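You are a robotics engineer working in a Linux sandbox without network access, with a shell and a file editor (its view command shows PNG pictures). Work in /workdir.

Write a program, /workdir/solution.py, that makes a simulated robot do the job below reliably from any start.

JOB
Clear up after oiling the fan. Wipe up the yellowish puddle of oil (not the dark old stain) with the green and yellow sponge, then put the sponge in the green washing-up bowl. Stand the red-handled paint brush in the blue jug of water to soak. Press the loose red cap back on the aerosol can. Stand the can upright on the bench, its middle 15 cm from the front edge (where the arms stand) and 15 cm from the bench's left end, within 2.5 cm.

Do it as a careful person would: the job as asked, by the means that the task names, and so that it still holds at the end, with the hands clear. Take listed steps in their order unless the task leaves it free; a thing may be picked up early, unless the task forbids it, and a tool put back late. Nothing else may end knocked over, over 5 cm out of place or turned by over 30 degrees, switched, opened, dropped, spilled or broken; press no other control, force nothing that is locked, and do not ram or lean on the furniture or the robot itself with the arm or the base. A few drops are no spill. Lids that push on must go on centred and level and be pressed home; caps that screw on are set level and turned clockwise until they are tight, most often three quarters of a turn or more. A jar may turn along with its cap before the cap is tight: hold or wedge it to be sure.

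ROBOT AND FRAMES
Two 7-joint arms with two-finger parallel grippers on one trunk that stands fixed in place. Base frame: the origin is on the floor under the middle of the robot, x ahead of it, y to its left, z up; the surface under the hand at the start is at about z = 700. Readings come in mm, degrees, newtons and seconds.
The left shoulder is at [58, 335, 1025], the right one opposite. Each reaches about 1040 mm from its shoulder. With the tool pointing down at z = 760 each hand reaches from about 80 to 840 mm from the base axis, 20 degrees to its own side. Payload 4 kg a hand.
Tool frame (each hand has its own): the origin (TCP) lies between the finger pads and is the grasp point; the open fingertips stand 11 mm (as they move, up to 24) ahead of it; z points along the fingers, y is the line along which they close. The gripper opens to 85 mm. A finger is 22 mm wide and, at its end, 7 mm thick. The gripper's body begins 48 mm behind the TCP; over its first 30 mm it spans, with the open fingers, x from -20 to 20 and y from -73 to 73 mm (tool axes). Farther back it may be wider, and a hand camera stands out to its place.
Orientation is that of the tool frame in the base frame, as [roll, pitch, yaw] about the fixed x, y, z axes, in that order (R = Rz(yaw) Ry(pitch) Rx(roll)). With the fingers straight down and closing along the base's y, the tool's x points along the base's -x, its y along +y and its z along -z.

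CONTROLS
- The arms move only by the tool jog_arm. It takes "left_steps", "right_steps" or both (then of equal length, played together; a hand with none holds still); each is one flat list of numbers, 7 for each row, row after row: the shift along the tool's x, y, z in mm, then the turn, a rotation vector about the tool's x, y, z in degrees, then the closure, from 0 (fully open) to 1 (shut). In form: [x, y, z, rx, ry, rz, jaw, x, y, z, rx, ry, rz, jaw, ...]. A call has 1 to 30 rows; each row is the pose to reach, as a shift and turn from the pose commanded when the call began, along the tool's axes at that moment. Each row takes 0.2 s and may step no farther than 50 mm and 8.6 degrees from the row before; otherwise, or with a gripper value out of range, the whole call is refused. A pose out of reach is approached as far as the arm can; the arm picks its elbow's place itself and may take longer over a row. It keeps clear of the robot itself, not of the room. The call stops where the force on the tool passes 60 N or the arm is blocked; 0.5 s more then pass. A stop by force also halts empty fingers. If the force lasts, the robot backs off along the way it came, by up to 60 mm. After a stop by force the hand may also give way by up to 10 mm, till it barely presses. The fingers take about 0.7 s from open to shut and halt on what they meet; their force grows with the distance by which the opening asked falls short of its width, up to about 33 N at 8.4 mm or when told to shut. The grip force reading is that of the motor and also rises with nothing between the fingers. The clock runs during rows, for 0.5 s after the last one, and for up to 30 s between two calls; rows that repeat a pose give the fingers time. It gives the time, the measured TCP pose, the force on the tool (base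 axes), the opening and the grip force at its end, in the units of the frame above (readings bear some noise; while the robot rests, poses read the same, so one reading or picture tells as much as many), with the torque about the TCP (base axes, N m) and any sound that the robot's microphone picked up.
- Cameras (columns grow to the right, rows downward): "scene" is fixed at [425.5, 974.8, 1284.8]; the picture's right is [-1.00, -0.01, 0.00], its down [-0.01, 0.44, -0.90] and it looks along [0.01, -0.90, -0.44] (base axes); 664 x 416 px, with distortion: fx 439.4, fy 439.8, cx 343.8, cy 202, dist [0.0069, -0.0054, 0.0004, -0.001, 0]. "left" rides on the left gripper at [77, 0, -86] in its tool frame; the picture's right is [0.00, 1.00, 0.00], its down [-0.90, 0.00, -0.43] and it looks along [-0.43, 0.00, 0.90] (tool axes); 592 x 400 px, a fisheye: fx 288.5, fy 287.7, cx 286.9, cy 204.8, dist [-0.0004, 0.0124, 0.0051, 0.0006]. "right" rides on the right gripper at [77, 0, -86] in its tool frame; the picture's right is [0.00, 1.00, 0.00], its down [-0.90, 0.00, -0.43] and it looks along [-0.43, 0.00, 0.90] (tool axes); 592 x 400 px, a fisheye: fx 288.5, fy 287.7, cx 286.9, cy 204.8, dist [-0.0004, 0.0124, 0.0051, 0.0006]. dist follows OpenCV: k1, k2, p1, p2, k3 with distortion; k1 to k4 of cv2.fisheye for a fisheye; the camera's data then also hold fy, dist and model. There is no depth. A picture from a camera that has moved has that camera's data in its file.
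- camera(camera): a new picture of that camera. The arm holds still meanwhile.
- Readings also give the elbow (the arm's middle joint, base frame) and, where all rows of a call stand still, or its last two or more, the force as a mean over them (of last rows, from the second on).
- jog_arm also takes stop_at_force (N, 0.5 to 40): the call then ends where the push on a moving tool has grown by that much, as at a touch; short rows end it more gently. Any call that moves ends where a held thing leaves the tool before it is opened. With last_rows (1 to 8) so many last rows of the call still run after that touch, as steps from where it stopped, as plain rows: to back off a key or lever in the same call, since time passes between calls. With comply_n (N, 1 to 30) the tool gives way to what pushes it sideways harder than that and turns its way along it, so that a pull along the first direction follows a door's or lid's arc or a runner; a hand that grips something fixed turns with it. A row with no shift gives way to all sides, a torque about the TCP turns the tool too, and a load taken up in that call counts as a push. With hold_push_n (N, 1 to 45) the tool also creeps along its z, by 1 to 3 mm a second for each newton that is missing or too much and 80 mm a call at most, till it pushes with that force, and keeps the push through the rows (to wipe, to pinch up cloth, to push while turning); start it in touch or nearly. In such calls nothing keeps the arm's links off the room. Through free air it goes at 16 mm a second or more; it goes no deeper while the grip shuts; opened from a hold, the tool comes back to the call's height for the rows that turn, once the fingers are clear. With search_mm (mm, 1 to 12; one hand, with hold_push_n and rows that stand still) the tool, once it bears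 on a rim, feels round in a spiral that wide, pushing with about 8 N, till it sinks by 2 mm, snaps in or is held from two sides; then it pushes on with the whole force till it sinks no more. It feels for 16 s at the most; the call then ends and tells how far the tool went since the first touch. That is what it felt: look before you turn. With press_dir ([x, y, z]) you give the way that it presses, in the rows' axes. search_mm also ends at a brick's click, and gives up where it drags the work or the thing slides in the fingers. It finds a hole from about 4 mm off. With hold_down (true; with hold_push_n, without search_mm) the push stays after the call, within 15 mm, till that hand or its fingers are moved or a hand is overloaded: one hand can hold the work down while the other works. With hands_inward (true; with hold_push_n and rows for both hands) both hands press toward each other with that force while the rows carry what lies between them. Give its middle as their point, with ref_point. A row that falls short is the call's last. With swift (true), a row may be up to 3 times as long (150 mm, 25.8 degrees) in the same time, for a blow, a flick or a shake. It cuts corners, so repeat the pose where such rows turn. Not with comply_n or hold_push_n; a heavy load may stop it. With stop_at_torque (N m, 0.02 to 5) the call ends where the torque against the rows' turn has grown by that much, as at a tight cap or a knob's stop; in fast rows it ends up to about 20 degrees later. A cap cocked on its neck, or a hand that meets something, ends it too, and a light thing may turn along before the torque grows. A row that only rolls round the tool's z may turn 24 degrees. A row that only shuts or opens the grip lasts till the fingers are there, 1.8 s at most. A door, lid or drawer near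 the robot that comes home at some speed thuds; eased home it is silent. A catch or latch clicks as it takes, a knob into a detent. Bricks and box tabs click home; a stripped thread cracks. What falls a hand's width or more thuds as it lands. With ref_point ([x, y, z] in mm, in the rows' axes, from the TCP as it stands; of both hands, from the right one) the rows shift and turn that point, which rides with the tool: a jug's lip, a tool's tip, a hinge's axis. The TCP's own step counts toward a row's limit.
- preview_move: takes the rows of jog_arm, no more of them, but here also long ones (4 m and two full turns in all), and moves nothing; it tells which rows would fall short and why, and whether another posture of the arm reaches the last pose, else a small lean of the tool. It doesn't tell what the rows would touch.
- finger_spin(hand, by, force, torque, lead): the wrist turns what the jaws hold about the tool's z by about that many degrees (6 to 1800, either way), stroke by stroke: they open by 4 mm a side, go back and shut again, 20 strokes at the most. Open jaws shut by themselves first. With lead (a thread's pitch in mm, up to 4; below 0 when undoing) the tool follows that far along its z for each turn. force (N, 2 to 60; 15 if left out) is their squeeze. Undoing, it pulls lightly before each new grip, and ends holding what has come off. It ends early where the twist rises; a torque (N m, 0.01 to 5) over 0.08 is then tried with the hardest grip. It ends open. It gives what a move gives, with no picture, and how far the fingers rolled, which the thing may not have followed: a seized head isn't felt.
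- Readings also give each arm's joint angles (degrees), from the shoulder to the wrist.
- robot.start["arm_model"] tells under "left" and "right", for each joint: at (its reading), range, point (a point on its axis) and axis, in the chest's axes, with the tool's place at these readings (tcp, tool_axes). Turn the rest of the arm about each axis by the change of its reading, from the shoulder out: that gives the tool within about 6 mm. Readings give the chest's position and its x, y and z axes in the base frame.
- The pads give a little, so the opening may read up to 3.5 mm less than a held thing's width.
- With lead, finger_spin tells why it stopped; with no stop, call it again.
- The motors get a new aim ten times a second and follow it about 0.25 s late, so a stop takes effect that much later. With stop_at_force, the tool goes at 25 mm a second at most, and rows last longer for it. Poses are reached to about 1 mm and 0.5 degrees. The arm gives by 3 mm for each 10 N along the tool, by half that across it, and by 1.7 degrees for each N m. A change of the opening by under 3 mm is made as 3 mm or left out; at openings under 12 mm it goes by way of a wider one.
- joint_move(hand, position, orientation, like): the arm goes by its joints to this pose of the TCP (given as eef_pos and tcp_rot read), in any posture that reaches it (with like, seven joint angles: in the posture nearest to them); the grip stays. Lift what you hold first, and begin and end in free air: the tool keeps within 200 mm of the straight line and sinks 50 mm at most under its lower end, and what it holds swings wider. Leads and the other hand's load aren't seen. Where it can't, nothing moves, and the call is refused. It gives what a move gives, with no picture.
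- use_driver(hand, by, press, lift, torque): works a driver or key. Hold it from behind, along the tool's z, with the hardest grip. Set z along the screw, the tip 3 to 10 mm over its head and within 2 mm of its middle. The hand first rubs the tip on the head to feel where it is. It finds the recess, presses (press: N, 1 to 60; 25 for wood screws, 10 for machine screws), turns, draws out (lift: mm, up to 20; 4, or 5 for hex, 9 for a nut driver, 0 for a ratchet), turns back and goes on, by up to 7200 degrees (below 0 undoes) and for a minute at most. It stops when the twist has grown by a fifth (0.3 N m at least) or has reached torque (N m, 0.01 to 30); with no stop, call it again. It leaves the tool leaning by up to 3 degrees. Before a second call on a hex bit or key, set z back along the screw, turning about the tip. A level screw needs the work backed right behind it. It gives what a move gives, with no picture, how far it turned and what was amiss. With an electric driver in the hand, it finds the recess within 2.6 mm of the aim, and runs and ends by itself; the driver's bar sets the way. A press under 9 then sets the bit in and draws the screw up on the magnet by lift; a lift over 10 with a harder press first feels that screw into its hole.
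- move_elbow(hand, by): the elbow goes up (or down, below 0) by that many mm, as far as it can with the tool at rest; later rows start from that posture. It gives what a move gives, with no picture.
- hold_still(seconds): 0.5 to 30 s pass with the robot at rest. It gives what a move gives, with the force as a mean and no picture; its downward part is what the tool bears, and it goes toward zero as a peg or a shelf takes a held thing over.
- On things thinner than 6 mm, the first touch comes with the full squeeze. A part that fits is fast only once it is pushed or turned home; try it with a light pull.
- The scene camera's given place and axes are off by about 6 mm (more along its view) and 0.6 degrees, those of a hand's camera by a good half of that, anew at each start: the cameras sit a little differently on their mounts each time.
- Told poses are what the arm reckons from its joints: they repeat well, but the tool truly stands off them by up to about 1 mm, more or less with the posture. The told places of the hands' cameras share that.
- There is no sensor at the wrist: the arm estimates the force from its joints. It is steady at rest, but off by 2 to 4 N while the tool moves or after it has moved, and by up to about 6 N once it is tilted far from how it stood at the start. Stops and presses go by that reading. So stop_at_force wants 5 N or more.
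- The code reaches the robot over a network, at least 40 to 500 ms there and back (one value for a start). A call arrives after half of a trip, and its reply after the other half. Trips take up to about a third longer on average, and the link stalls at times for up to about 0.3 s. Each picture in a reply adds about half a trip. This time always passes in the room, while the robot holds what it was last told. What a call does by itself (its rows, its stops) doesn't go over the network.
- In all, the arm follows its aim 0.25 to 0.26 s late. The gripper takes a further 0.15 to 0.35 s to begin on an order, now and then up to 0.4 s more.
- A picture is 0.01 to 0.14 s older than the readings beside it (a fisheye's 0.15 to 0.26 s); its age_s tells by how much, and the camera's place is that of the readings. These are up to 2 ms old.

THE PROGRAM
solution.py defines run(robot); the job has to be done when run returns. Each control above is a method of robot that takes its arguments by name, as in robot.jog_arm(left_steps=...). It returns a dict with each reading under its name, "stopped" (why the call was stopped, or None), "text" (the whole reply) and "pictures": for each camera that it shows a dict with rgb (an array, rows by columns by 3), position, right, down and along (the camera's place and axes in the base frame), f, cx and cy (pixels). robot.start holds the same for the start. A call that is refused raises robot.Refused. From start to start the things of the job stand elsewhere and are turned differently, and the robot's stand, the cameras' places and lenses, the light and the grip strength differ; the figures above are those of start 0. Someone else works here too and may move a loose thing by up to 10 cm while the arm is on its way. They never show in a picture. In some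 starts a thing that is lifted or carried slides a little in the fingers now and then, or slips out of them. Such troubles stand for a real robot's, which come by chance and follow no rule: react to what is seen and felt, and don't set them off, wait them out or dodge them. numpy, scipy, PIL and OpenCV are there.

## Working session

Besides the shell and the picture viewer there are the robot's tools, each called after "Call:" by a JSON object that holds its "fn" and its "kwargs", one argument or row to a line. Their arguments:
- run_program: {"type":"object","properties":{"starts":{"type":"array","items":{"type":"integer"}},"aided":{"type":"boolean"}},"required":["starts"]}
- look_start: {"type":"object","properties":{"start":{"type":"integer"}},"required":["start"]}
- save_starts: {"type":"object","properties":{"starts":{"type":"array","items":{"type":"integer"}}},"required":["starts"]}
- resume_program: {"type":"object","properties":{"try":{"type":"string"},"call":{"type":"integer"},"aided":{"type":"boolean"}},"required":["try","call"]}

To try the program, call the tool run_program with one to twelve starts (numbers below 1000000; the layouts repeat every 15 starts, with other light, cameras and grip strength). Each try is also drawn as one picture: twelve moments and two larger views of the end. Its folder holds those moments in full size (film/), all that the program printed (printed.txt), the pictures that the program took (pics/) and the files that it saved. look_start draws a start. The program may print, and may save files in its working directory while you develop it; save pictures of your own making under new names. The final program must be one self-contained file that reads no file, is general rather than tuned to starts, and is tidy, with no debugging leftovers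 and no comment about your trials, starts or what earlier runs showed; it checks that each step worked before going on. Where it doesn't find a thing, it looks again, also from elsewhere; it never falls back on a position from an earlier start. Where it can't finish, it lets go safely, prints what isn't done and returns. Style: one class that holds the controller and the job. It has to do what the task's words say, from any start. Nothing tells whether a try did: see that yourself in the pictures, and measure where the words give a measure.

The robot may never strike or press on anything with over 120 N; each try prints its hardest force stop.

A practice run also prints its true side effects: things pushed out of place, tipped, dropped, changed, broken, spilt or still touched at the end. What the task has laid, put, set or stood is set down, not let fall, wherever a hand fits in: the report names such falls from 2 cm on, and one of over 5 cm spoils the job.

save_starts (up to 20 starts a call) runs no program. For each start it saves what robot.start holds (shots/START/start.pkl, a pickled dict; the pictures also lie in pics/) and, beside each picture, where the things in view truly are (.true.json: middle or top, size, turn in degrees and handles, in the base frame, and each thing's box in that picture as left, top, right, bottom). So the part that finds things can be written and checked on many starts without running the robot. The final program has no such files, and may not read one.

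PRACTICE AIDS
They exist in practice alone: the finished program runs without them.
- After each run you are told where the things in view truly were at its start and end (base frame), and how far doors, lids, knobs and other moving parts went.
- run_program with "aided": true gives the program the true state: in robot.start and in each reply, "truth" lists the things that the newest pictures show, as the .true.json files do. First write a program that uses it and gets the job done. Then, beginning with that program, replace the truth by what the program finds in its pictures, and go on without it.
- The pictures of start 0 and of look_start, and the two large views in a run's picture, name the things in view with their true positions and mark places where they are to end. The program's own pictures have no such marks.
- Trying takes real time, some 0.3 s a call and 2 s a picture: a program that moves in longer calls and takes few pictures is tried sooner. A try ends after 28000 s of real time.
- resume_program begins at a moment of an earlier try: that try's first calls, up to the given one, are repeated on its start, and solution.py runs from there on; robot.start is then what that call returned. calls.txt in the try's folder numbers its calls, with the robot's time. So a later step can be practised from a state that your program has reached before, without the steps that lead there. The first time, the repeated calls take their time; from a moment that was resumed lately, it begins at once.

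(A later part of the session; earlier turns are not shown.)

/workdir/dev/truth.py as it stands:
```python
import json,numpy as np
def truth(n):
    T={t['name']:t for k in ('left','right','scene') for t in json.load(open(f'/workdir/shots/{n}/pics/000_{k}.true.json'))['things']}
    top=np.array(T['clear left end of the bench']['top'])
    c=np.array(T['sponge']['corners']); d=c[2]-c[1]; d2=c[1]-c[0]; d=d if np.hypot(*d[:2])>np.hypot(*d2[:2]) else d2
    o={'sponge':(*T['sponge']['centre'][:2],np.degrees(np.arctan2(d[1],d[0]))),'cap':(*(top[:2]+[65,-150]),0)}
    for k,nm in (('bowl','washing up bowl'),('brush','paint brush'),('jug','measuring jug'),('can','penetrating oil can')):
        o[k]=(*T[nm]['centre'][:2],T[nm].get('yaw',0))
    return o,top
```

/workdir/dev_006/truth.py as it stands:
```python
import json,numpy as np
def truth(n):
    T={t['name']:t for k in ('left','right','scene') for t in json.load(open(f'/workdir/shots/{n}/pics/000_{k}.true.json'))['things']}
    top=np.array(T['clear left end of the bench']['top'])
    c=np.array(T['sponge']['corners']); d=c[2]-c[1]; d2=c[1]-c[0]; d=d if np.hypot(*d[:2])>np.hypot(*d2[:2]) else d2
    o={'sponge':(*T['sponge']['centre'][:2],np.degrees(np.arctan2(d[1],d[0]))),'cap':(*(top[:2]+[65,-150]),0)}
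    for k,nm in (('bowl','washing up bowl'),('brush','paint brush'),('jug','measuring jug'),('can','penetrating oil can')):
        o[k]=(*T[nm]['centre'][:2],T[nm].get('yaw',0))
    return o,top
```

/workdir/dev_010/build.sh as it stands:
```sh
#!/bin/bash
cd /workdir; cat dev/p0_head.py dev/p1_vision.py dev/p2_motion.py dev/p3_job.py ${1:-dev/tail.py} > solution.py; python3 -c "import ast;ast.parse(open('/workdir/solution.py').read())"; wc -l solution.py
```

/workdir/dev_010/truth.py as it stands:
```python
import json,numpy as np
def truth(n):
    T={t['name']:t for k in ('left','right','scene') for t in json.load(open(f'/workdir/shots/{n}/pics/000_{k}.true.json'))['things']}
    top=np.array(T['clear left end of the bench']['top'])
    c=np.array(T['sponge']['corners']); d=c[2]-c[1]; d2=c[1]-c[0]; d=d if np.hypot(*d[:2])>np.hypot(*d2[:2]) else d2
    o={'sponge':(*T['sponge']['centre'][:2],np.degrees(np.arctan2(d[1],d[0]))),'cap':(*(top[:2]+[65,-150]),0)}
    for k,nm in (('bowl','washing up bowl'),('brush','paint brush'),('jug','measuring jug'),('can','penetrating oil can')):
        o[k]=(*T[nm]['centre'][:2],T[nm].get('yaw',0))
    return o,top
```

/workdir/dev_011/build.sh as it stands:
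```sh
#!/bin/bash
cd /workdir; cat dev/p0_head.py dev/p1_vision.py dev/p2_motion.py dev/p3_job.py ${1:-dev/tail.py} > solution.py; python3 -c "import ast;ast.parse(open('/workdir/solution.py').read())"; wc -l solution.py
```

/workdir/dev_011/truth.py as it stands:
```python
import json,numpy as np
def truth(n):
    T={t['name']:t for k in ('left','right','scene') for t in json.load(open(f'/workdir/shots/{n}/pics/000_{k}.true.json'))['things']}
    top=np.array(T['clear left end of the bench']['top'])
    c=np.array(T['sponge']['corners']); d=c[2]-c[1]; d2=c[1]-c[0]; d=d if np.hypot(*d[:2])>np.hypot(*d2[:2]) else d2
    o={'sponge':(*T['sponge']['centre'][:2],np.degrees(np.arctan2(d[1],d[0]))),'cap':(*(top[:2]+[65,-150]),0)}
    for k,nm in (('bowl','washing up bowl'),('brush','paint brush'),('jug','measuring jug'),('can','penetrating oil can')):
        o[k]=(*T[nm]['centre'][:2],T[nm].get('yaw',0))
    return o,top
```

```bash
cd /workdir; sed -n 1,300p dev/p3_job.py
```

```text
    # --------------------------------------------------------- keeping track

    def survey(self):
        """Look over the bench with both hands, calibrate their cameras and note what is where."""
        views, first = [], {hand: self.look(hand) for hand in HANDS}
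        for hand in HANDS:
            self.park(hand)
        for hand in ("right", "left"):
            own = [first[hand]] + [self.hover_camera(hand, x, y, z, (15, 0, 30), (heading,))
                                   for x, y, z, heading in TOURS[hand]]
            views += self.calibrate(hand, [view for view in own if view])
        self.corner = self.search("bench's corner", self.spot_corner, views)
        self.things.update(filter(None, [self.spot_cap(views)]))
        for name in ("bowl", "jug", "brush", "sponge", "can"):
            frame = self.spot(name, views)
            if frame is not None:
                self.things[name] = frame
        self.oil = self.search("puddle", self.spot_puddle, views)
        self.bare_room = self.bare_top(views)

    def lookouts(self, first):
        """Two views of one place after another, beginning with the given one."""
        places = [(self.active, *first)]
        for hand in sorted(HANDS, key=lambda hand: hand != self.active):
            places += [(hand, x, SIDE[hand] * y) for x, y in ((420, 60), (780, 60), (740, 360), (380, 360))]
        for hand, x, y in places:
            ring = np.array([[*([x, y] + 130 * self.way(angle)), BENCH_Z] for angle in ANY_TURN])
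            views = [view for view in (self.view_aside(hand, ring) for _ in range(2)) if view]
            if views:
                yield views

    def search(self, what, spot, views=()):
        """Find something in these views, or else by looking from other places."""
        for views in itertools.chain([views] * bool(views), self.lookouts(self.last_seen.get(what, (400, 200)))):
            found = spot(views)
            if found is not None:
                return found
        raise RuntimeError(f"the {what} is nowhere to be seen")

    def find(self, name):
        if name not in self.things:
            self.things[name] = self.search(name, lambda views: self.spot(name, views))
        return self.things[name]

    def forget(self, name):
        self.last_seen[name] = self.things.pop(name)[:2, 3]

    def relocate(self, name, view):
        """The frame of a known thing in a new view, or None if the view doesn't show it."""
        old = self.things[name]
        if name == "can":
            return self.spot_can([view])

        def moved(x, y, yaw):
            return self.shift(x, y) @ self.shift(*old[:2, 3]) @ self.turn("z", yaw) @ self.shift(*-old[:2, 3]) @ old

        new = moved(*self.fit(name, [view], moved, [0, 0, 0], [5, 5, 0 if name in ROUND else 4]))
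        self.last_score = self.likeness(view, name, new) or 0
        return new if (self.likeness(view, name, new) or 0) > 0.6 else self.spot(name, [view])

    def displaced(self, name, old, new):
        """How far a thing's outline has moved between two frames."""
        period = 360 if name == "brush" else 180
        turned = abs((self.yaw_of(new) - self.yaw_of(old) + period / 2) % period - period / 2)
        return np.linalg.norm(new[:3, 3] - old[:3, 3]) + turned * (name not in ROUND)

    def refresh(self, view):
        """Follow the things in a view that were moved. Tells whether there were any."""
        moved = False
        for name, old in list(self.things.items()):
            if name in self.settled:
                continue
            if name == "can":
                doubtful = self.in_sight(view, self.carry(old, self.surface(name))) > 0.8
            else:
                likeness = self.likeness(view, name, old)
                doubtful = likeness is not None and likeness < 0.45
            new = self.relocate(name, view) if doubtful else None
            if (new is not None and self.displaced(name, old, new) > 15
                    and np.linalg.norm(new[:2, 3] - old[:2, 3]) < 160):
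                self.things[name], moved = new, True
        return moved

    def review(self, name):
        """Look again at a thing and at what stands round it."""
        views = next(self.lookouts(self.find(name)[:2, 3]), [])
        for other in set(self.things) - self.settled:
            new = self.spot(other, views) if views else None
            if new is not None:
                self.things[other] = new

    def inspect(self, hand, name):
        """Look at a thing until it is seen where it is thought to be. The can is seen from close above."""
        for _ in range(5):
            old = self.find(name)
            if name in ("can", "capped can"):
                view = self.hover_camera(hand, *old[:2, 3], NOZZLE_VIEW_Z)
            else:
                view = self.view_aside(hand, self.carry(old, self.surface(name)))
            if view is None:
                raise RuntimeError(f"the {hand} hand gets no view of the {name}")
            self.refresh(view)
            new = self.relocate(name, view)
            if name == "can" and new is not None and self.displaced(name, old, new) < 15:
                new = self.nozzle_from_above(view, new)
            if new is None:
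                self.forget(name)
                continue
            self.things[name] = new
            if self.displaced(name, old, new) < 15:
                return new
        raise RuntimeError(f"the {name} can't be made out")

    # -------------------------------------------------------------- handling

    def holds(self, hand, name):
        return bool(self.load[hand]) and self.load[hand][0] == name

    def nearest_hand(self, name):
        place = self.find(name)[:2, 3]
        return min(HANDS, key=lambda hand: np.linalg.norm(place - self.arm(hand)[0][:2]))

    def overhead(self, hand, tool):
        return self.tool_frame(self.raised(hand, self.pose_of(tool, 0), OVERHEAD_Z))

    def cluttered(self, hand, name, tool):
        """Whether the open fingers would come down on something that is no part of the job."""
        points = self.carry(tool, self.hand_points(hand, GRIPS[name][0]))
        points = points[points[:, 2] < BENCH_Z + 40]
        return self.clutter_room is not None and (self.read_plan(self.clutter_room, points) < 4).any()

    def grip_frame(self, name, frame, z, turn, along, skew, pitch, roll):
        """The tool frame of a grip on a thing, with the lowest fingertip at the height z."""
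        opening, width, _ = GRIPS[name]
        tips = np.vstack([self.gripper_blocks(span)[[0, 3], :4].reshape(-1, 3) for span in (width, opening)])
        tool = (frame @ self.shift(along) @ self.turn("z", turn + skew) @ self.turn("x", roll)
                @ self.turn("y", -pitch) @ self.turn("x", 180) @ self.shift(z=10 - self.tip_ahead(width)))
        return self.shift(z=z - self.carry(tool, tips)[:, 2].min()) @ tool

    def grips(self, hand, name, style):
        """Plans to take a thing: high over it, just short of it, and at the grip."""
        opening = GRIPS[name][0]
        height, turns, places, skews, pitches, rolls = style[name]
        frame, tools, plans = self.find(name), [], []
        if frame[2, 2] < 0.9:
            return plans
        floor = BENCH_Z + BOWL_FLOOR * self.in_bowl(frame)
        for turn, along, skew, pitch, roll in itertools.product(turns, places, skews, pitches, rolls):
            tool = self.grip_frame(name, frame, floor + height, turn, along, skew, pitch, roll)
            if np.isfinite(self.strain(hand, tool)):
                tools.append((abs(along - places[0]) / 10 + abs(skew) / 4 + abs(pitch - pitches[0]) / 8
                              + abs(roll) / 1.5 + 25 * self.cluttered(hand, name, tool), tool))
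        for cost, tool in sorted(tools, key=lambda pair: pair[0]):
            if len(plans) == 80 or cost >= 25 and style is FINE:
                break
            near = tool @ self.shift(z=-85)
            path = [self.overhead(hand, near), near, tool]
            swept = self.sweep_frames(self.hand_points(hand, opening), path)
            room, graze = self.room(swept, skip=(name,)), max(3 - self.gap_to(name, swept), 0)
            if room > 3 and graze < 7 and swept[:, 2].min() > floor:
                plans.append((cost + max(25 - room, 0) / 2 + graze, path))
        return plans

    def in_bowl(self, frame):
        if "bowl" not in self.things:
            return False
        return bool((np.abs((np.linalg.inv(self.things["bowl"]) @ frame)[:2, 3]) < [130, 110]).all())

    def pick(self, hand, name, style):
        """Take a thing and lift it. Tells whether this hand could get it in this style."""
        opening, _, asked = GRIPS[name]
        for _ in range(6):
            self.opening[hand] = opening
            old, poses = self.find(name), self.go_to_best(hand, self.grips(hand, name, style))
            if not poses:
                break
            view, tool = self.look(hand), self.tool_frame(poses[2])
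            moved, foreseen = self.refresh(view), self.cluttered(hand, name, tool)
            self.clutter_room = self.clutter(view)
            if moved or self.cluttered(hand, name, tool) and not foreseen:
                continue
            self.move(hand, poses[1])
            new = self.relocate(name, self.look(hand))
            if new is None:
                self.forget(name)
                continue
            self.things[name] = new
            if self.displaced(name, old, new) > 15:
                continue
            if name in ROUND or new[:2, 0] @ old[:2, 0] < 0:
                new = self.frame(*new[:2, 3], self.yaw_of(old) if name in ROUND else self.yaw_of(new) + 180)
            near, grip = (self.pose_of(new @ np.linalg.inv(old) @ self.tool_frame(pose), pose[3])
                          for pose in poses[1:])
            self.move(hand, 0.6 * near + 0.4 * grip)
            self.move(hand, grip, 25, stop_at_force=10)
            if np.linalg.norm((self.pose(hand) - grip)[:3]) < 6:
                self.set_fingers(hand, asked)
                if self.gripping(hand):
                    self.load[hand] = name, np.linalg.inv(self.tool(hand)) @ new
                    del self.things[name]
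                    self.move(hand, grip + [0, 0, CAN_LIFT, 0, 0, 0], 30)
                    if name != "capped can":
                        self.move(hand, near + [0, 0, 10, 0, 0, 0])
                    return True
                self.set_fingers(hand, opening)
            self.move(hand, near)
        return False

    def let_go(self, hand):
        name, hold = self.load[hand]
        frame = self.tool(hand) @ hold
        upright = name != "brush" or frame[2, 2] > 0.9
        self.things[name] = self.frame(*frame[:2, 3], self.yaw_of(frame)) if upright else frame
        self.load[hand] = None
        self.set_fingers(hand, GRIPS[name][0])

    def bring(self, hand, places, skip=()):
        """Carry the load to the start of the best way for it, and return the hand's poses on that way.

        places gives the ways, each as a cost and a list of frames for the load.
        """
        for _ in range(5):
            name, hold = self.load[hand]
            points, plans = self.hand_points(hand, self.opening[hand] + 25), []
            for cost, frames in places():
                tools = [frame @ np.linalg.inv(hold) for frame in frames]
                if all(np.isfinite(self.strain(hand, tool)) for tool in tools):
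                    room = self.room(self.sweep_frames(points, tools), skip)
                    if room > 4:
                        plans.append((cost + max(30 - room, 0) / 2, tools))
            poses = self.go_to_best(hand, plans)
            if not poses:
                raise RuntimeError(f"the {hand} hand finds no way to set the {name} there")
            if not self.refresh(self.look(hand)) and self.load[hand][1] is hold:
                break
        return poses

    def set_down(self, hand, above, down):
        """Lower the load till it bears, let go and draw the hand back."""
        if above[2] > down[2] + 35:
            self.move(hand, down + (above - down) * 30 / (above[2] - down[2]), 90)
        if self.move(hand, down, 12, stop_at_force=7) and self.pose(hand)[2] > down[2] + 15:
            raise RuntimeError(f"something is in the way of the {self.load[hand][0]}")
        self.let_go(hand)
        pose = self.pose(hand)
        self.move(hand, self.pose_of(self.tool(hand) @ self.shift(z=-65), pose[3]), 70)

    def unhandy(self, hand, name, frame):
        """The cost of the plainest fine grip on a thing, if it lay there."""
        height, turns, *choices = FINE[name]
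        points, costs = self.hand_points(hand, FULL_OPENING), [30]
        for turn in turns[::len(turns) // 4 or 1]:
            tool = self.grip_frame(name, frame, BENCH_Z + height, turn, *(choice[0] for choice in choices))
            if self.strain(hand, tool) < min(costs):
                costs.append(self.strain(hand, tool) + max(25 - self.room(self.carry(tool, points)), 0))
        return min(costs)

    def put_aside(self, hand, taker):
        """Set the load down on a clean, free place that is handy for the taker."""
        name = self.load[hand][0]
        outline = self.surface(name)
        spine = np.linspace([outline[:, 0].min() + 20, 0, 0], [outline[:, 0].max() - 20, 0, 0], 9)

        def places():
            for x, y, yaw in itertools.product(range(70, 211, 35), range(-700, -60, 40), range(0, 360, 30)):
                frame = self.corner @ self.frame(x, y, yaw, 0)
                if self.read_plan(self.bare_room, self.carry(frame, spine)).min() > outline[:, 1].max() + 12:
                    room = self.room(self.carry(frame, outline))
                    cost = (np.linalg.norm(frame[:2, 3] - [400, SIDE[taker] * 100]) / 40 + max(90 - room, 0) / 8
                            + self.unhandy(taker, name, frame))
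                    yield cost, [self.shift(z=z) @ frame for z in (CAN_LIFT if name == "capped can" else 45, -2)]

        self.set_down(hand, *self.bring(hand, places))

    def drag_nearer(self, hand, name):
        """Draw a low thing closer with the fingertips, or lay it flat. Tells whether this hand can."""
        frame, plans, points = self.find(name), [], self.hand_points(hand, 0)
        outline = self.carry(frame, self.surface(name))
        middle = self.carry(frame, np.array([0, 0, SHAPES[name][0][6] / 2]))[:2]
        bearing = self.bearing(hand, middle)
        for lean, aside, slant in itertools.product(range(20, 61, 10), range(-40, 41, 20), range(-75, 76, 15)):
            tool = (self.frame(*middle, bearing + aside, outline[:, 2].max() - 12)
                    @ self.turn("y", -lean) @ self.turn("x", 180) @ self.shift(z=-self.tip_ahead(0)))
            pulls = [self.shift(*(-length * self.way(bearing + slant))) for length in (0, 30, 60, 90, 120)]
            room = min(self.room(np.vstack([self.carry(pull @ tool, points) for pull in pulls]), (name,)),
                       self.room(np.vstack([self.carry(pull, outline) for pull in pulls[1:]]), (name,)))
            lengthwise = abs(self.way(bearing + slant) @ frame[:2, 0])
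            if room > 3:
                near = self.shift(z=45) @ tool
                cost = (lean / 10 + (abs(aside) + abs(slant)) / 20 + max(25 - room, 0) / 2
                        + 8 * abs(lengthwise - frame[2, 2]))
                plans.append((cost, [self.overhead(hand, near), near, tool, pulls[-1] @ tool]))
        self.opening[hand] = 0
        poses = self.go_to_best(hand, plans)
        if poses and not self.refresh(self.look(hand)):
            _, near, down, end = poses
            self.move(hand, near)
            self.move(hand, down, 12, stop_at_force=7)
            end[2] = self.pose(hand)[2]
```

```bash
cd /workdir; sed -n 301,580p dev/p3_job.py; cat dev/mock0.py
```

```text
            self.move(hand, end, 25, stop_at_force=18)
            self.move(hand, self.pose(hand) + [0, 0, 60, 0, 0, 0])
            self.forget(name)
        return bool(poses)

    def fetch(self, hand, name):
        """Get a thing into a hand in a fine grip; if need be, it is first moved to a handier place."""
        for _ in range(5):
            self.clutter_room = None
            for holder in HANDS:
                if self.load[holder] and not (holder == hand and self.holds(hand, name)):
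                    self.put_aside(holder, hand)
            if self.holds(hand, name) or self.pick(hand, name, FINE):
                return
            helpers = sorted(HANDS, key=lambda helper: min(
                [cost + self.strain(helper, frames[-1]) for cost, frames in self.grips(helper, name, ROUGH)],
                default=1000 + (helper != self.nearest_hand(name))))
            helper = next((helper for helper in helpers if self.pick(helper, name, ROUGH)), None)
            if helper:
                self.put_aside(helper, hand)
            elif "cap" in name or not any(self.drag_nearer(helper, name) for helper in helpers):
                break
        self.review(name)
        raise RuntimeError(f"the {name} is out of reach")

    # --------------------------------------------------------------- the job

    def strokes(self, oil):
        """Ways for the sponge over these points: above, down, and the corners of its sweep.

        Where room is short, the sweep is smaller or only the sponge's end goes over them.
        """
        for yaw, share, offset in itertools.product(ANY_TURN, (1.0, 0.6, 0.2), (0, -20, 20, -40, 40)):
            frame = self.frame(*oil.mean(0), yaw)
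            local = (oil - frame[:2, 3]) @ frame[:2, :2]
            frame = frame @ self.shift(*(local.min(0) + local.max(0)) / 2) @ self.shift(offset)
            along, across = share * np.clip(np.ptp(local, axis=0) / 2 - [20, 0], [8, 18], 60)
            yield 25 * (1 - share) + abs(offset), [frame @ self.shift(*corner) for corner in (
                (0, 0, 150), (0, 0, 0), (along, across, 0), (along, -across, 0),
                (-along, -across, 0), (-along, across, 0))]

    def wipe_oil(self):
        hand = self.nearest_hand("bowl")
        self.fetch(hand, "sponge")
        for turn in range(6):
            view = self.hover_camera(hand, *self.oil.mean(0), 1050)
            if view is None:
                raise RuntimeError("the puddle is out of reach")
            self.refresh(view)
            oil = self.oil_left(view)
            if self.wiped and not len(oil):
                return
            if not self.wiped and len(oil) < len(self.oil):
                self.oil = self.search("puddle", self.spot_puddle)
                continue
            oil = oil if self.wiped else np.vstack([self.oil, oil])
            _, down, first, second, third, _ = self.bring(hand, lambda: self.strokes(oil))
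            tips = self.carry(self.tool_frame(down), self.gripper_blocks(self.opening[hand]).reshape(-1, 3))
            down[2] += BENCH_Z + max(6 - turn, 3) - tips[:, 2].min()
            self.move(hand, down + [0, 0, 30, 0, 0, 0])
            self.move(hand, down, 15, stop_at_force=15)
            down = self.pose(hand)
            phases = np.linspace(0, 2 * np.pi, 31)[1:]
            self.jog(hand, [down] * 8)
            self.jog(hand, down + np.outer(np.sin(phases), second - third) / 2
                     + np.outer(np.sin(3 * phases), first - second) / 2)
            self.wiped = True
            self.move(hand, down + [0, 0, 30, 0, 0, 0], 60)
        raise RuntimeError("oil is left on the bench")

    def stow_sponge(self):
        hand = self.nearest_hand("bowl")

        def places():
            bowl, hold = self.things["bowl"], self.load[hand][1]
            for x, y, yaw, tilt in itertools.product(range(-75, 76, 25), range(-60, 61, 30), ANY_TURN[::2],
                                                     (0, -10, 10)):
                frame = bowl @ self.frame(x, y, yaw, BOWL_FLOOR + 0.8 * abs(tilt)) @ self.turn("y", tilt)
                above = self.overhead(hand, frame @ np.linalg.inv(hold)) @ hold
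                yield np.hypot(x, y) / 60 + abs(tilt) / 2, [above, frame]

        if self.load[hand] or not self.in_bowl(self.find("sponge")) or self.grips(hand, "sponge", FINE):
            self.fetch(hand, "sponge")
            self.inspect(hand, "bowl")
            self.set_down(hand, *self.bring(hand, places))
            self.rise(hand, OVERHEAD_Z)
            seen = self.relocate("sponge", self.look(hand))
            self.forget("sponge")
            self.inspect(hand, "bowl")
            if (seen is None or not self.in_bowl(seen)) and not self.in_bowl(self.find("sponge")):
                raise RuntimeError("the sponge isn't in the bowl")
        self.things.pop("sponge", None)

    def brush_in_jug(self, hand):
        """Look from two sides whether the brush stands in the jug."""
        jug, parts = self.find("jug"), self.coloured_parts("brush")
        points = self.carry(jug, np.vstack([self.surface("jug"), self.surface("jug") + [0, 0, 60]]))
        views = [view for view in (self.view_aside(hand, points) for _ in range(2)) if view]

        def leaning(ahead, aside, yaw, pitch):
            return (self.frame(*jug[:2, 3], yaw) @ self.shift(ahead, aside, 4) @ self.turn("y", pitch)
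                    @ self.shift(-110, 0, -8))

        start = max(([15, 0, yaw, 65] for yaw in ANY_TURN),
                    key=lambda values: self.overlap(views, parts, leaning(*values)))
        values = self.fit("brush", views, leaning, start, [8, 8, 8, 4])
        scores = [self.likeness(view, "brush", leaning(*values)) or 0 for view in views]
        self.last_score = scores, values
        if np.hypot(*values[:2]) > 70 or values[3] < 45 or sum(scores) < 0.6 or min(scores) < 0.1:
            return False
        self.things["brush"] = leaning(*values)
        self.settled |= {"brush", "jug"}
        return True

    def soak_brush(self):
        hand = self.nearest_hand("jug")

        def places():
            jug = self.things["jug"]
            for yaw in ANY_TURN:
                foot = self.frame(*jug[:2, 3], yaw) @ self.shift(8)
                brush = foot @ self.turn("y", 72) @ self.shift(-110, 0, -8)
                facing_spout = abs((yaw - self.yaw_of(jug) + 180) % 360 - 180) < 40
                yield 4 * facing_spout, [self.shift(z=z) @ brush for z in (JUG_HEIGHT + 40, 6)]

        lost_at = self.last_seen.get("brush", np.inf)
        if ("brush" not in self.things and np.linalg.norm(lost_at - self.find("jug")[:2, 3]) < 160
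                and self.brush_in_jug(hand)):
            return
        self.fetch(hand, "brush")
        self.inspect(hand, "jug")
        above, down = self.bring(hand, places, skip=("jug",))
        self.move(hand, above - [0, 0, 25, 0, 0, 0])
        if self.move(hand, down + [0, 0, 30, 0, 0, 0], 25, stop_at_force=7):
            raise RuntimeError("the brush doesn't go into the jug")
        self.set_down(hand, self.pose(hand), down)
        self.rise(hand, 1000)
        if not self.brush_in_jug(hand):
            self.forget("brush")
            raise RuntimeError("the brush doesn't stand in the jug")

    def press(self, hand, depth, forces):
        """Press down ever harder till the cap snaps; the arm's own give comes on top of the depth."""
        start = self.pose(hand)
        for force in forces:
            if not self.snapped:
                self.move(hand, start - [0, 0, depth + 0.35 * force, 0, 0, 0], 16, stop_at_force=force)

    def right_cap(self, hand):
        """If the cap has fallen over, turn it by quarters: take it at a slant, set it down at the other slant."""
        rests = list(CAP_RESTS)
        for _ in range(6):
            name = next((name for name in rests if name in self.things), None)
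            if name is None:
                name, self.things[name] = self.search("cap", self.spot_cap)
            if name == "cap":
                return
            self.fetch(hand, name)
            tool, turned = self.tool(hand), rests[rests.index(name) + 1]
            x, y, z = self.carry(tool @ self.load[hand][1], np.array([0, 0, CAP_RESTS[name]]))
            frame = self.frame(x, y, self.yaw_of(tool), z) @ self.turn("y", -90) @ self.shift(z=-CAP_RESTS[turned])
            self.load[hand] = turned, np.linalg.inv(tool) @ frame
            self.put_aside(hand, hand)
            if turned == "cap":
                self.forget("cap")
        raise RuntimeError("the cap can't be turned the right way up")

    def place_cap(self, hand):
        """Set the cap on the can, centred and level, and press it while it is held."""
        if not self.holds(hand, "cap"):
            self.right_cap(hand)
        self.fetch(hand, "cap")
        self.inspect(hand, "can")
        seat = CAPPED_HEIGHT - CAP_HEIGHT

        def places():
            for yaw in ANY_TURN:
                yield 0, [self.frame(*self.things["can"][:2, 3], yaw, BENCH_Z + z)
                          for z in (CAN_HEIGHT + 25, seat - 9)]

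        above, down = self.bring(hand, places, skip=("can",))
        self.snapped = False
        self.move(hand, down + [0, 0, 22, 0, 0, 0], 20, stop_at_force=7)
        touched = self.move(hand, down, 8, stop_at_force=6)
        if not self.snapped and (not touched or self.pose(hand)[2] > down[2] + 19):
            self.move(hand, above)
            self.put_aside(hand, hand)
            self.forget("cap")
            raise RuntimeError("the cap doesn't find its seat")
        self.press(hand, 5, (20,))
        self.load[hand] = None
        self.things["capped can"] = self.things.pop("can")
        self.set_fingers(hand, FULL_OPENING)
        self.move(hand, above + [0, 0, 15, 0, 0, 0])

    def press_cap(self, hand):
        """Press the middle of the cap with the shut fingers till it snaps."""
        can = self.inspect(hand, "capped can")
        self.set_fingers(hand, 0)
        top = np.array([*can[:2, 3], BENCH_Z + CAPPED_HEIGHT + self.tip_ahead(0), self.pose(hand)[3], 0, 0])
        self.move(hand, top + [0, 0, 18, 0, 0, 0])
        if not self.move(hand, top - [0, 0, 8, 0, 0, 0], 10, stop_at_force=6):
            raise RuntimeError("the fingers missed the cap")
        self.press(hand, 25, (20, 32, 40))
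        self.move(hand, top + [0, 0, 30, 0, 0, 0])
        self.set_fingers(hand, FULL_OPENING)

    def cap_landed(self, hand):
        """Look whether a cap that slipped right over the can has landed on it."""
        can = self.things["can"]
        if np.linalg.norm(self.last_seen.get("cap", np.inf) - can[:2, 3]) < 25:
            view = self.hover_camera(hand, *can[:2, 3], NOZZLE_VIEW_Z)
            if view and (self.likeness(view, "capped can", can) or 0) > 0.6:
                self.things["capped can"] = self.things.pop("can")
        return "capped can" in self.things

    def cap_can(self):
        name = "capped can" if "capped can" in self.things else "can"
        over = self.shift(z=CAN_HEIGHT + 80) @ self.find(name) @ self.turn("x", 180)
        hand = "left" if self.strain("left", over) < 2 else self.nearest_hand(name)
        if name == "can" and not self.cap_landed(hand):
            self.place_cap(hand)
        if not self.snapped:
            self.press_cap(hand)
        if not self.snapped:
            if self.pick(hand, "capped can", FINE):
                hold = self.load[hand][1]
                self.things["can"] = self.frame(*(self.tool(hand) @ hold)[:2, 3])
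                self.load[hand] = "cap", hold @ self.shift(z=CAPPED_HEIGHT - CAP_HEIGHT)
            raise RuntimeError("the cap doesn't snap on")

    def stand_can(self):
        goal = (self.corner @ self.shift(EDGE_DISTANCE, -EDGE_DISTANCE))[:2, 3]

        def places():
            for yaw in ANY_TURN:
                yield 0, [self.frame(*goal, yaw, BENCH_Z + z) for z in (CAN_LIFT, -6)]

        self.fetch("left", "capped can")
        self.set_down("left", *self.bring("left", places))
        can = self.inspect("left", "capped can")
        if np.linalg.norm(can[:2, 3] - goal) > 12:
            raise RuntimeError("the can stands off its place")

    def withdraw(self):
        """After a setback: take the active hand up, and set down what it still holds."""
        hand = self.active
        if not self.load[hand]:
            self.set_fingers(hand, FULL_OPENING)
        if not self.holds(hand, "capped can"):
            self.rise(hand, OVERHEAD_Z + 40)
        if self.load[hand]:
            self.put_aside(hand, hand)

    def attempt(self, step, tries=1):
        """Tells whether a step worked within so many tries."""
        for _ in range(tries):
            try:
                step()
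                return True
            except (RuntimeError, self.robot.Refused) as trouble:
                print("Setback:", trouble)
                if step != self.withdraw:
                    self.attempt(self.withdraw, 2)
        return False

    def run(self):
        steps = [("wiping up the oil", self.wipe_oil),
                 ("putting the sponge in the bowl", self.stow_sponge),
                 ("standing the brush in the jug", self.soak_brush),
                 ("pressing the cap on the can", self.cap_can)]
        surveyed = self.attempt(self.survey, 2)
        undone = [label for label, step in steps if not (surveyed and self.attempt(step, TRIES))]
        if not (self.snapped and self.attempt(self.stand_can, TRIES)):  # the can is carried by its cap
            undone.append("standing the can in its place")
        self.attempt(lambda: self.park(self.active))
        print("Not done: " + "; ".join(undone) if undone else "The job is done.")
import sys,pickle,json,copy,os; sys.path.insert(0,'/workdir')
import numpy as np
from scipy.spatial.transform import Rotation
import solution as S
NAMES={'sponge':'sponge','bowl':'washing up bowl','brush':'paint brush','jug':'measuring jug','can':'penetrating oil can','cap':'lid'}
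class Refused(Exception): pass
class Mock:
    Refused=Refused
    def __init__(s,n):
        s.start=pickle.load(open(f'/workdir/shots/{n}/start.pkl','rb')); s.s={k:v for k,v in s.start.items() if k not in('pictures','arm_model')}
        s.T={t['name']:t for k in ('left','right','scene') for t in json.load(open(f'/workdir/shots/{n}/pics/000_{k}.true.json'))['things']}
        s.top=np.array(s.T['clear left end of the bench']['top']); s.T['lid']={'centre':s.top+[65,-150,0]}
        c=np.array(s.T['sponge']['corners']); d=c[2]-c[1]; d2=c[1]-c[0]; d=d if np.hypot(*d[:2])>np.hypot(*d2[:2]) else d2; s.T['sponge']['yaw']=np.degrees(np.arctan2(d[1],d[0]))
    def F(s,h):
        F=np.eye(4); F[:3,:3]=Rotation.from_euler('xyz',s.s[h+'_tcp_rot'],degrees=True).as_matrix(); F[:3,3]=s.s[h+'_eef_pos']; return F
    def jog_arm(s,**a):
        s.s=dict(s.s); s.s['stopped']=None
        for h in('left','right'):
            if h+'_steps' in a:
                r=np.array(a[h+'_steps']).reshape(-1,7); assert 1<=len(r)<=30
                assert np.linalg.norm(np.diff(np.vstack([[0,0,0],r[:,:3]]),axis=0),axis=1).max()<=50
                R=Rotation.from_rotvec(np.vstack([[0,0,0],r[:,3:6]]),degrees=True); assert np.degrees((R[:-1].inv()*R[1:]).magnitude()).max()<=8.6
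                F=s.F(h); D=np.eye(4); D[:3,:3]=R[-1].as_matrix(); D[:3,3]=r[-1,:3]; F=F@D
                s.s[h+'_eef_pos']=F[:3,3].tolist(); s.s[h+'_tcp_rot']=Rotation.from_matrix(F[:3,:3]).as_euler('xyz',degrees=True).tolist()
                q=list(s.s[h+'_joint angles']); F0=s.F(h)@np.linalg.inv(D)
                for row,Rr in zip(r,R[1:]):
                    D[:3,:3]=Rr.as_matrix(); q[6]=-S.SIDE[h]*B.pose_of(F0@D,-S.SIDE[h]*q[6])[3]
                s.s[h+'_joint angles']=q; s.s[h+'_opening']=round(max(85*(1-r[-1,6]),10)); s.s['clock']+=0.2*len(r)+.7; s.s[h+'_grasp_force']=5
                if a.get('stop_at_force')==6: s.s['stopped']='as much as was asked'
                if a.get('stop_at_force')==20: s.s['heard']='snap'
        return s.s
    def joint_move(s,hand,position,orientation,like):
        s.s=dict(s.s); s.s[hand+'_eef_pos']=position; s.s[hand+'_tcp_rot']=orientation; s.s[hand+'_joint angles']=like; s.s['clock']+=4; return s.s
    def preview_move(s,**a): return {'text':'ok'}
    def hold_still(s,**a): return s.s
    def camera(s,camera):
        p=dict(s.start['pictures'][camera]); D=s.F(camera)@np.linalg.inv(F0[camera])
        p['position']=D[:3,:3]@np.array(p['position'])+D[:3,3]
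        for k in ('right','down','along'): p[k]=D[:3,:3]@np.array(p[k])
        return {'pictures':{camera:p}}
if __name__=='__main__':
    os.chdir('/tmp')
    m=Mock(int(sys.argv[1]))
    class T(S.Traced):
        def calibrate(s,h,v): return v
        n_oil=0
        def spot(s,n,v): t=m.T[NAMES[n]]; return s.frame(*t['centre'][:2],t.get('yaw',0))
        def spot_cap(s,v):
            s.ncap=getattr(s,'ncap',0)+1
            return ('upturned cap' if len(sys.argv)>2 and s.ncap==1 else 'cap'), s.spot('cap',v)
        def spot_puddle(s,v): return m.top[:2]+[-127,-111]+np.array([31*s.way(a) for a in range(0,360,10)])
        def spot_corner(s,v): return s.frame(*(m.top[:2]+[-255,270]))
        def bare_top(s,v):
            V=[s.make_view(h,m.start['pictures'][h],F0[h],85) for h in S.HANDS]; return S.BenchClearer.bare_top(s,V)
        def fit(s,n,v,f,st,steps): return np.array(st,float)
        def likeness(s,*a): return 1
        def relocate(s,n,v): return s.things[n]
        def brush_in_jug(s,h): return True
        def clutter(s,v): return None
        def project_off(s): pass
        def oil_left(s,v): return np.zeros((0,2))
        def nozzle_from_above(s,v,f): return f
    B=T(S.Counting(m)); F0={h:m.F(h) for h in S.HANDS}; B.run()
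    os.remove("views.pkl"); os.rename("trace.txt",f"trace{sys.argv[1]}.txt"); print(round(m.s["clock"]))
```

```bash
cd /workdir; sed -i 's/def oil_left(s,v): return np.zeros((0,2))/def oil_left(s,v): return np.zeros((0,2)) if s.wiped else np.vstack([s.oil,s.oil])/' dev/mock0.py; grep -n "oil_left" dev/mock1.py; dev/build.sh; time python3 dev/mock0.py 5; tail -5 /tmp/trace5.txt
```

```text
53:        def oil_left(s,v): return np.zeros((0,2))
1564 solution.py
The job is done.
218
  = inspect(left,capped can) (420,200,700 -90d) 
> swing(left,[480.0, 520.0, 1060.0, 0.0, 0.0, 0.0])
#147 214s/5 l [458.5 266.7 1060.0 -120.0 0.0 -0.0] F[0.0 0.0 0.0] o85 g5 q[-24 25 0 75 0 85 120]  {'heard': 'snap'}
  = swing(left,[480.0, 520.0, 1060.0, 0.0, 0.0, 0.0]) True 
The job is done.
real	0m5.872s
user	0m5.787s
sys	0m0.188s
```

```bash
cd /workdir; sed -i 's/def oil_left(s,v): return np.zeros((0,2))/def oil_left(s,v): return np.zeros((0,2)) if s.wiped else np.vstack([s.oil,s.oil])/' dev/mock1.py; rm -rf dev_016; cp -r dev dev_016
```

```text
(no output)
```

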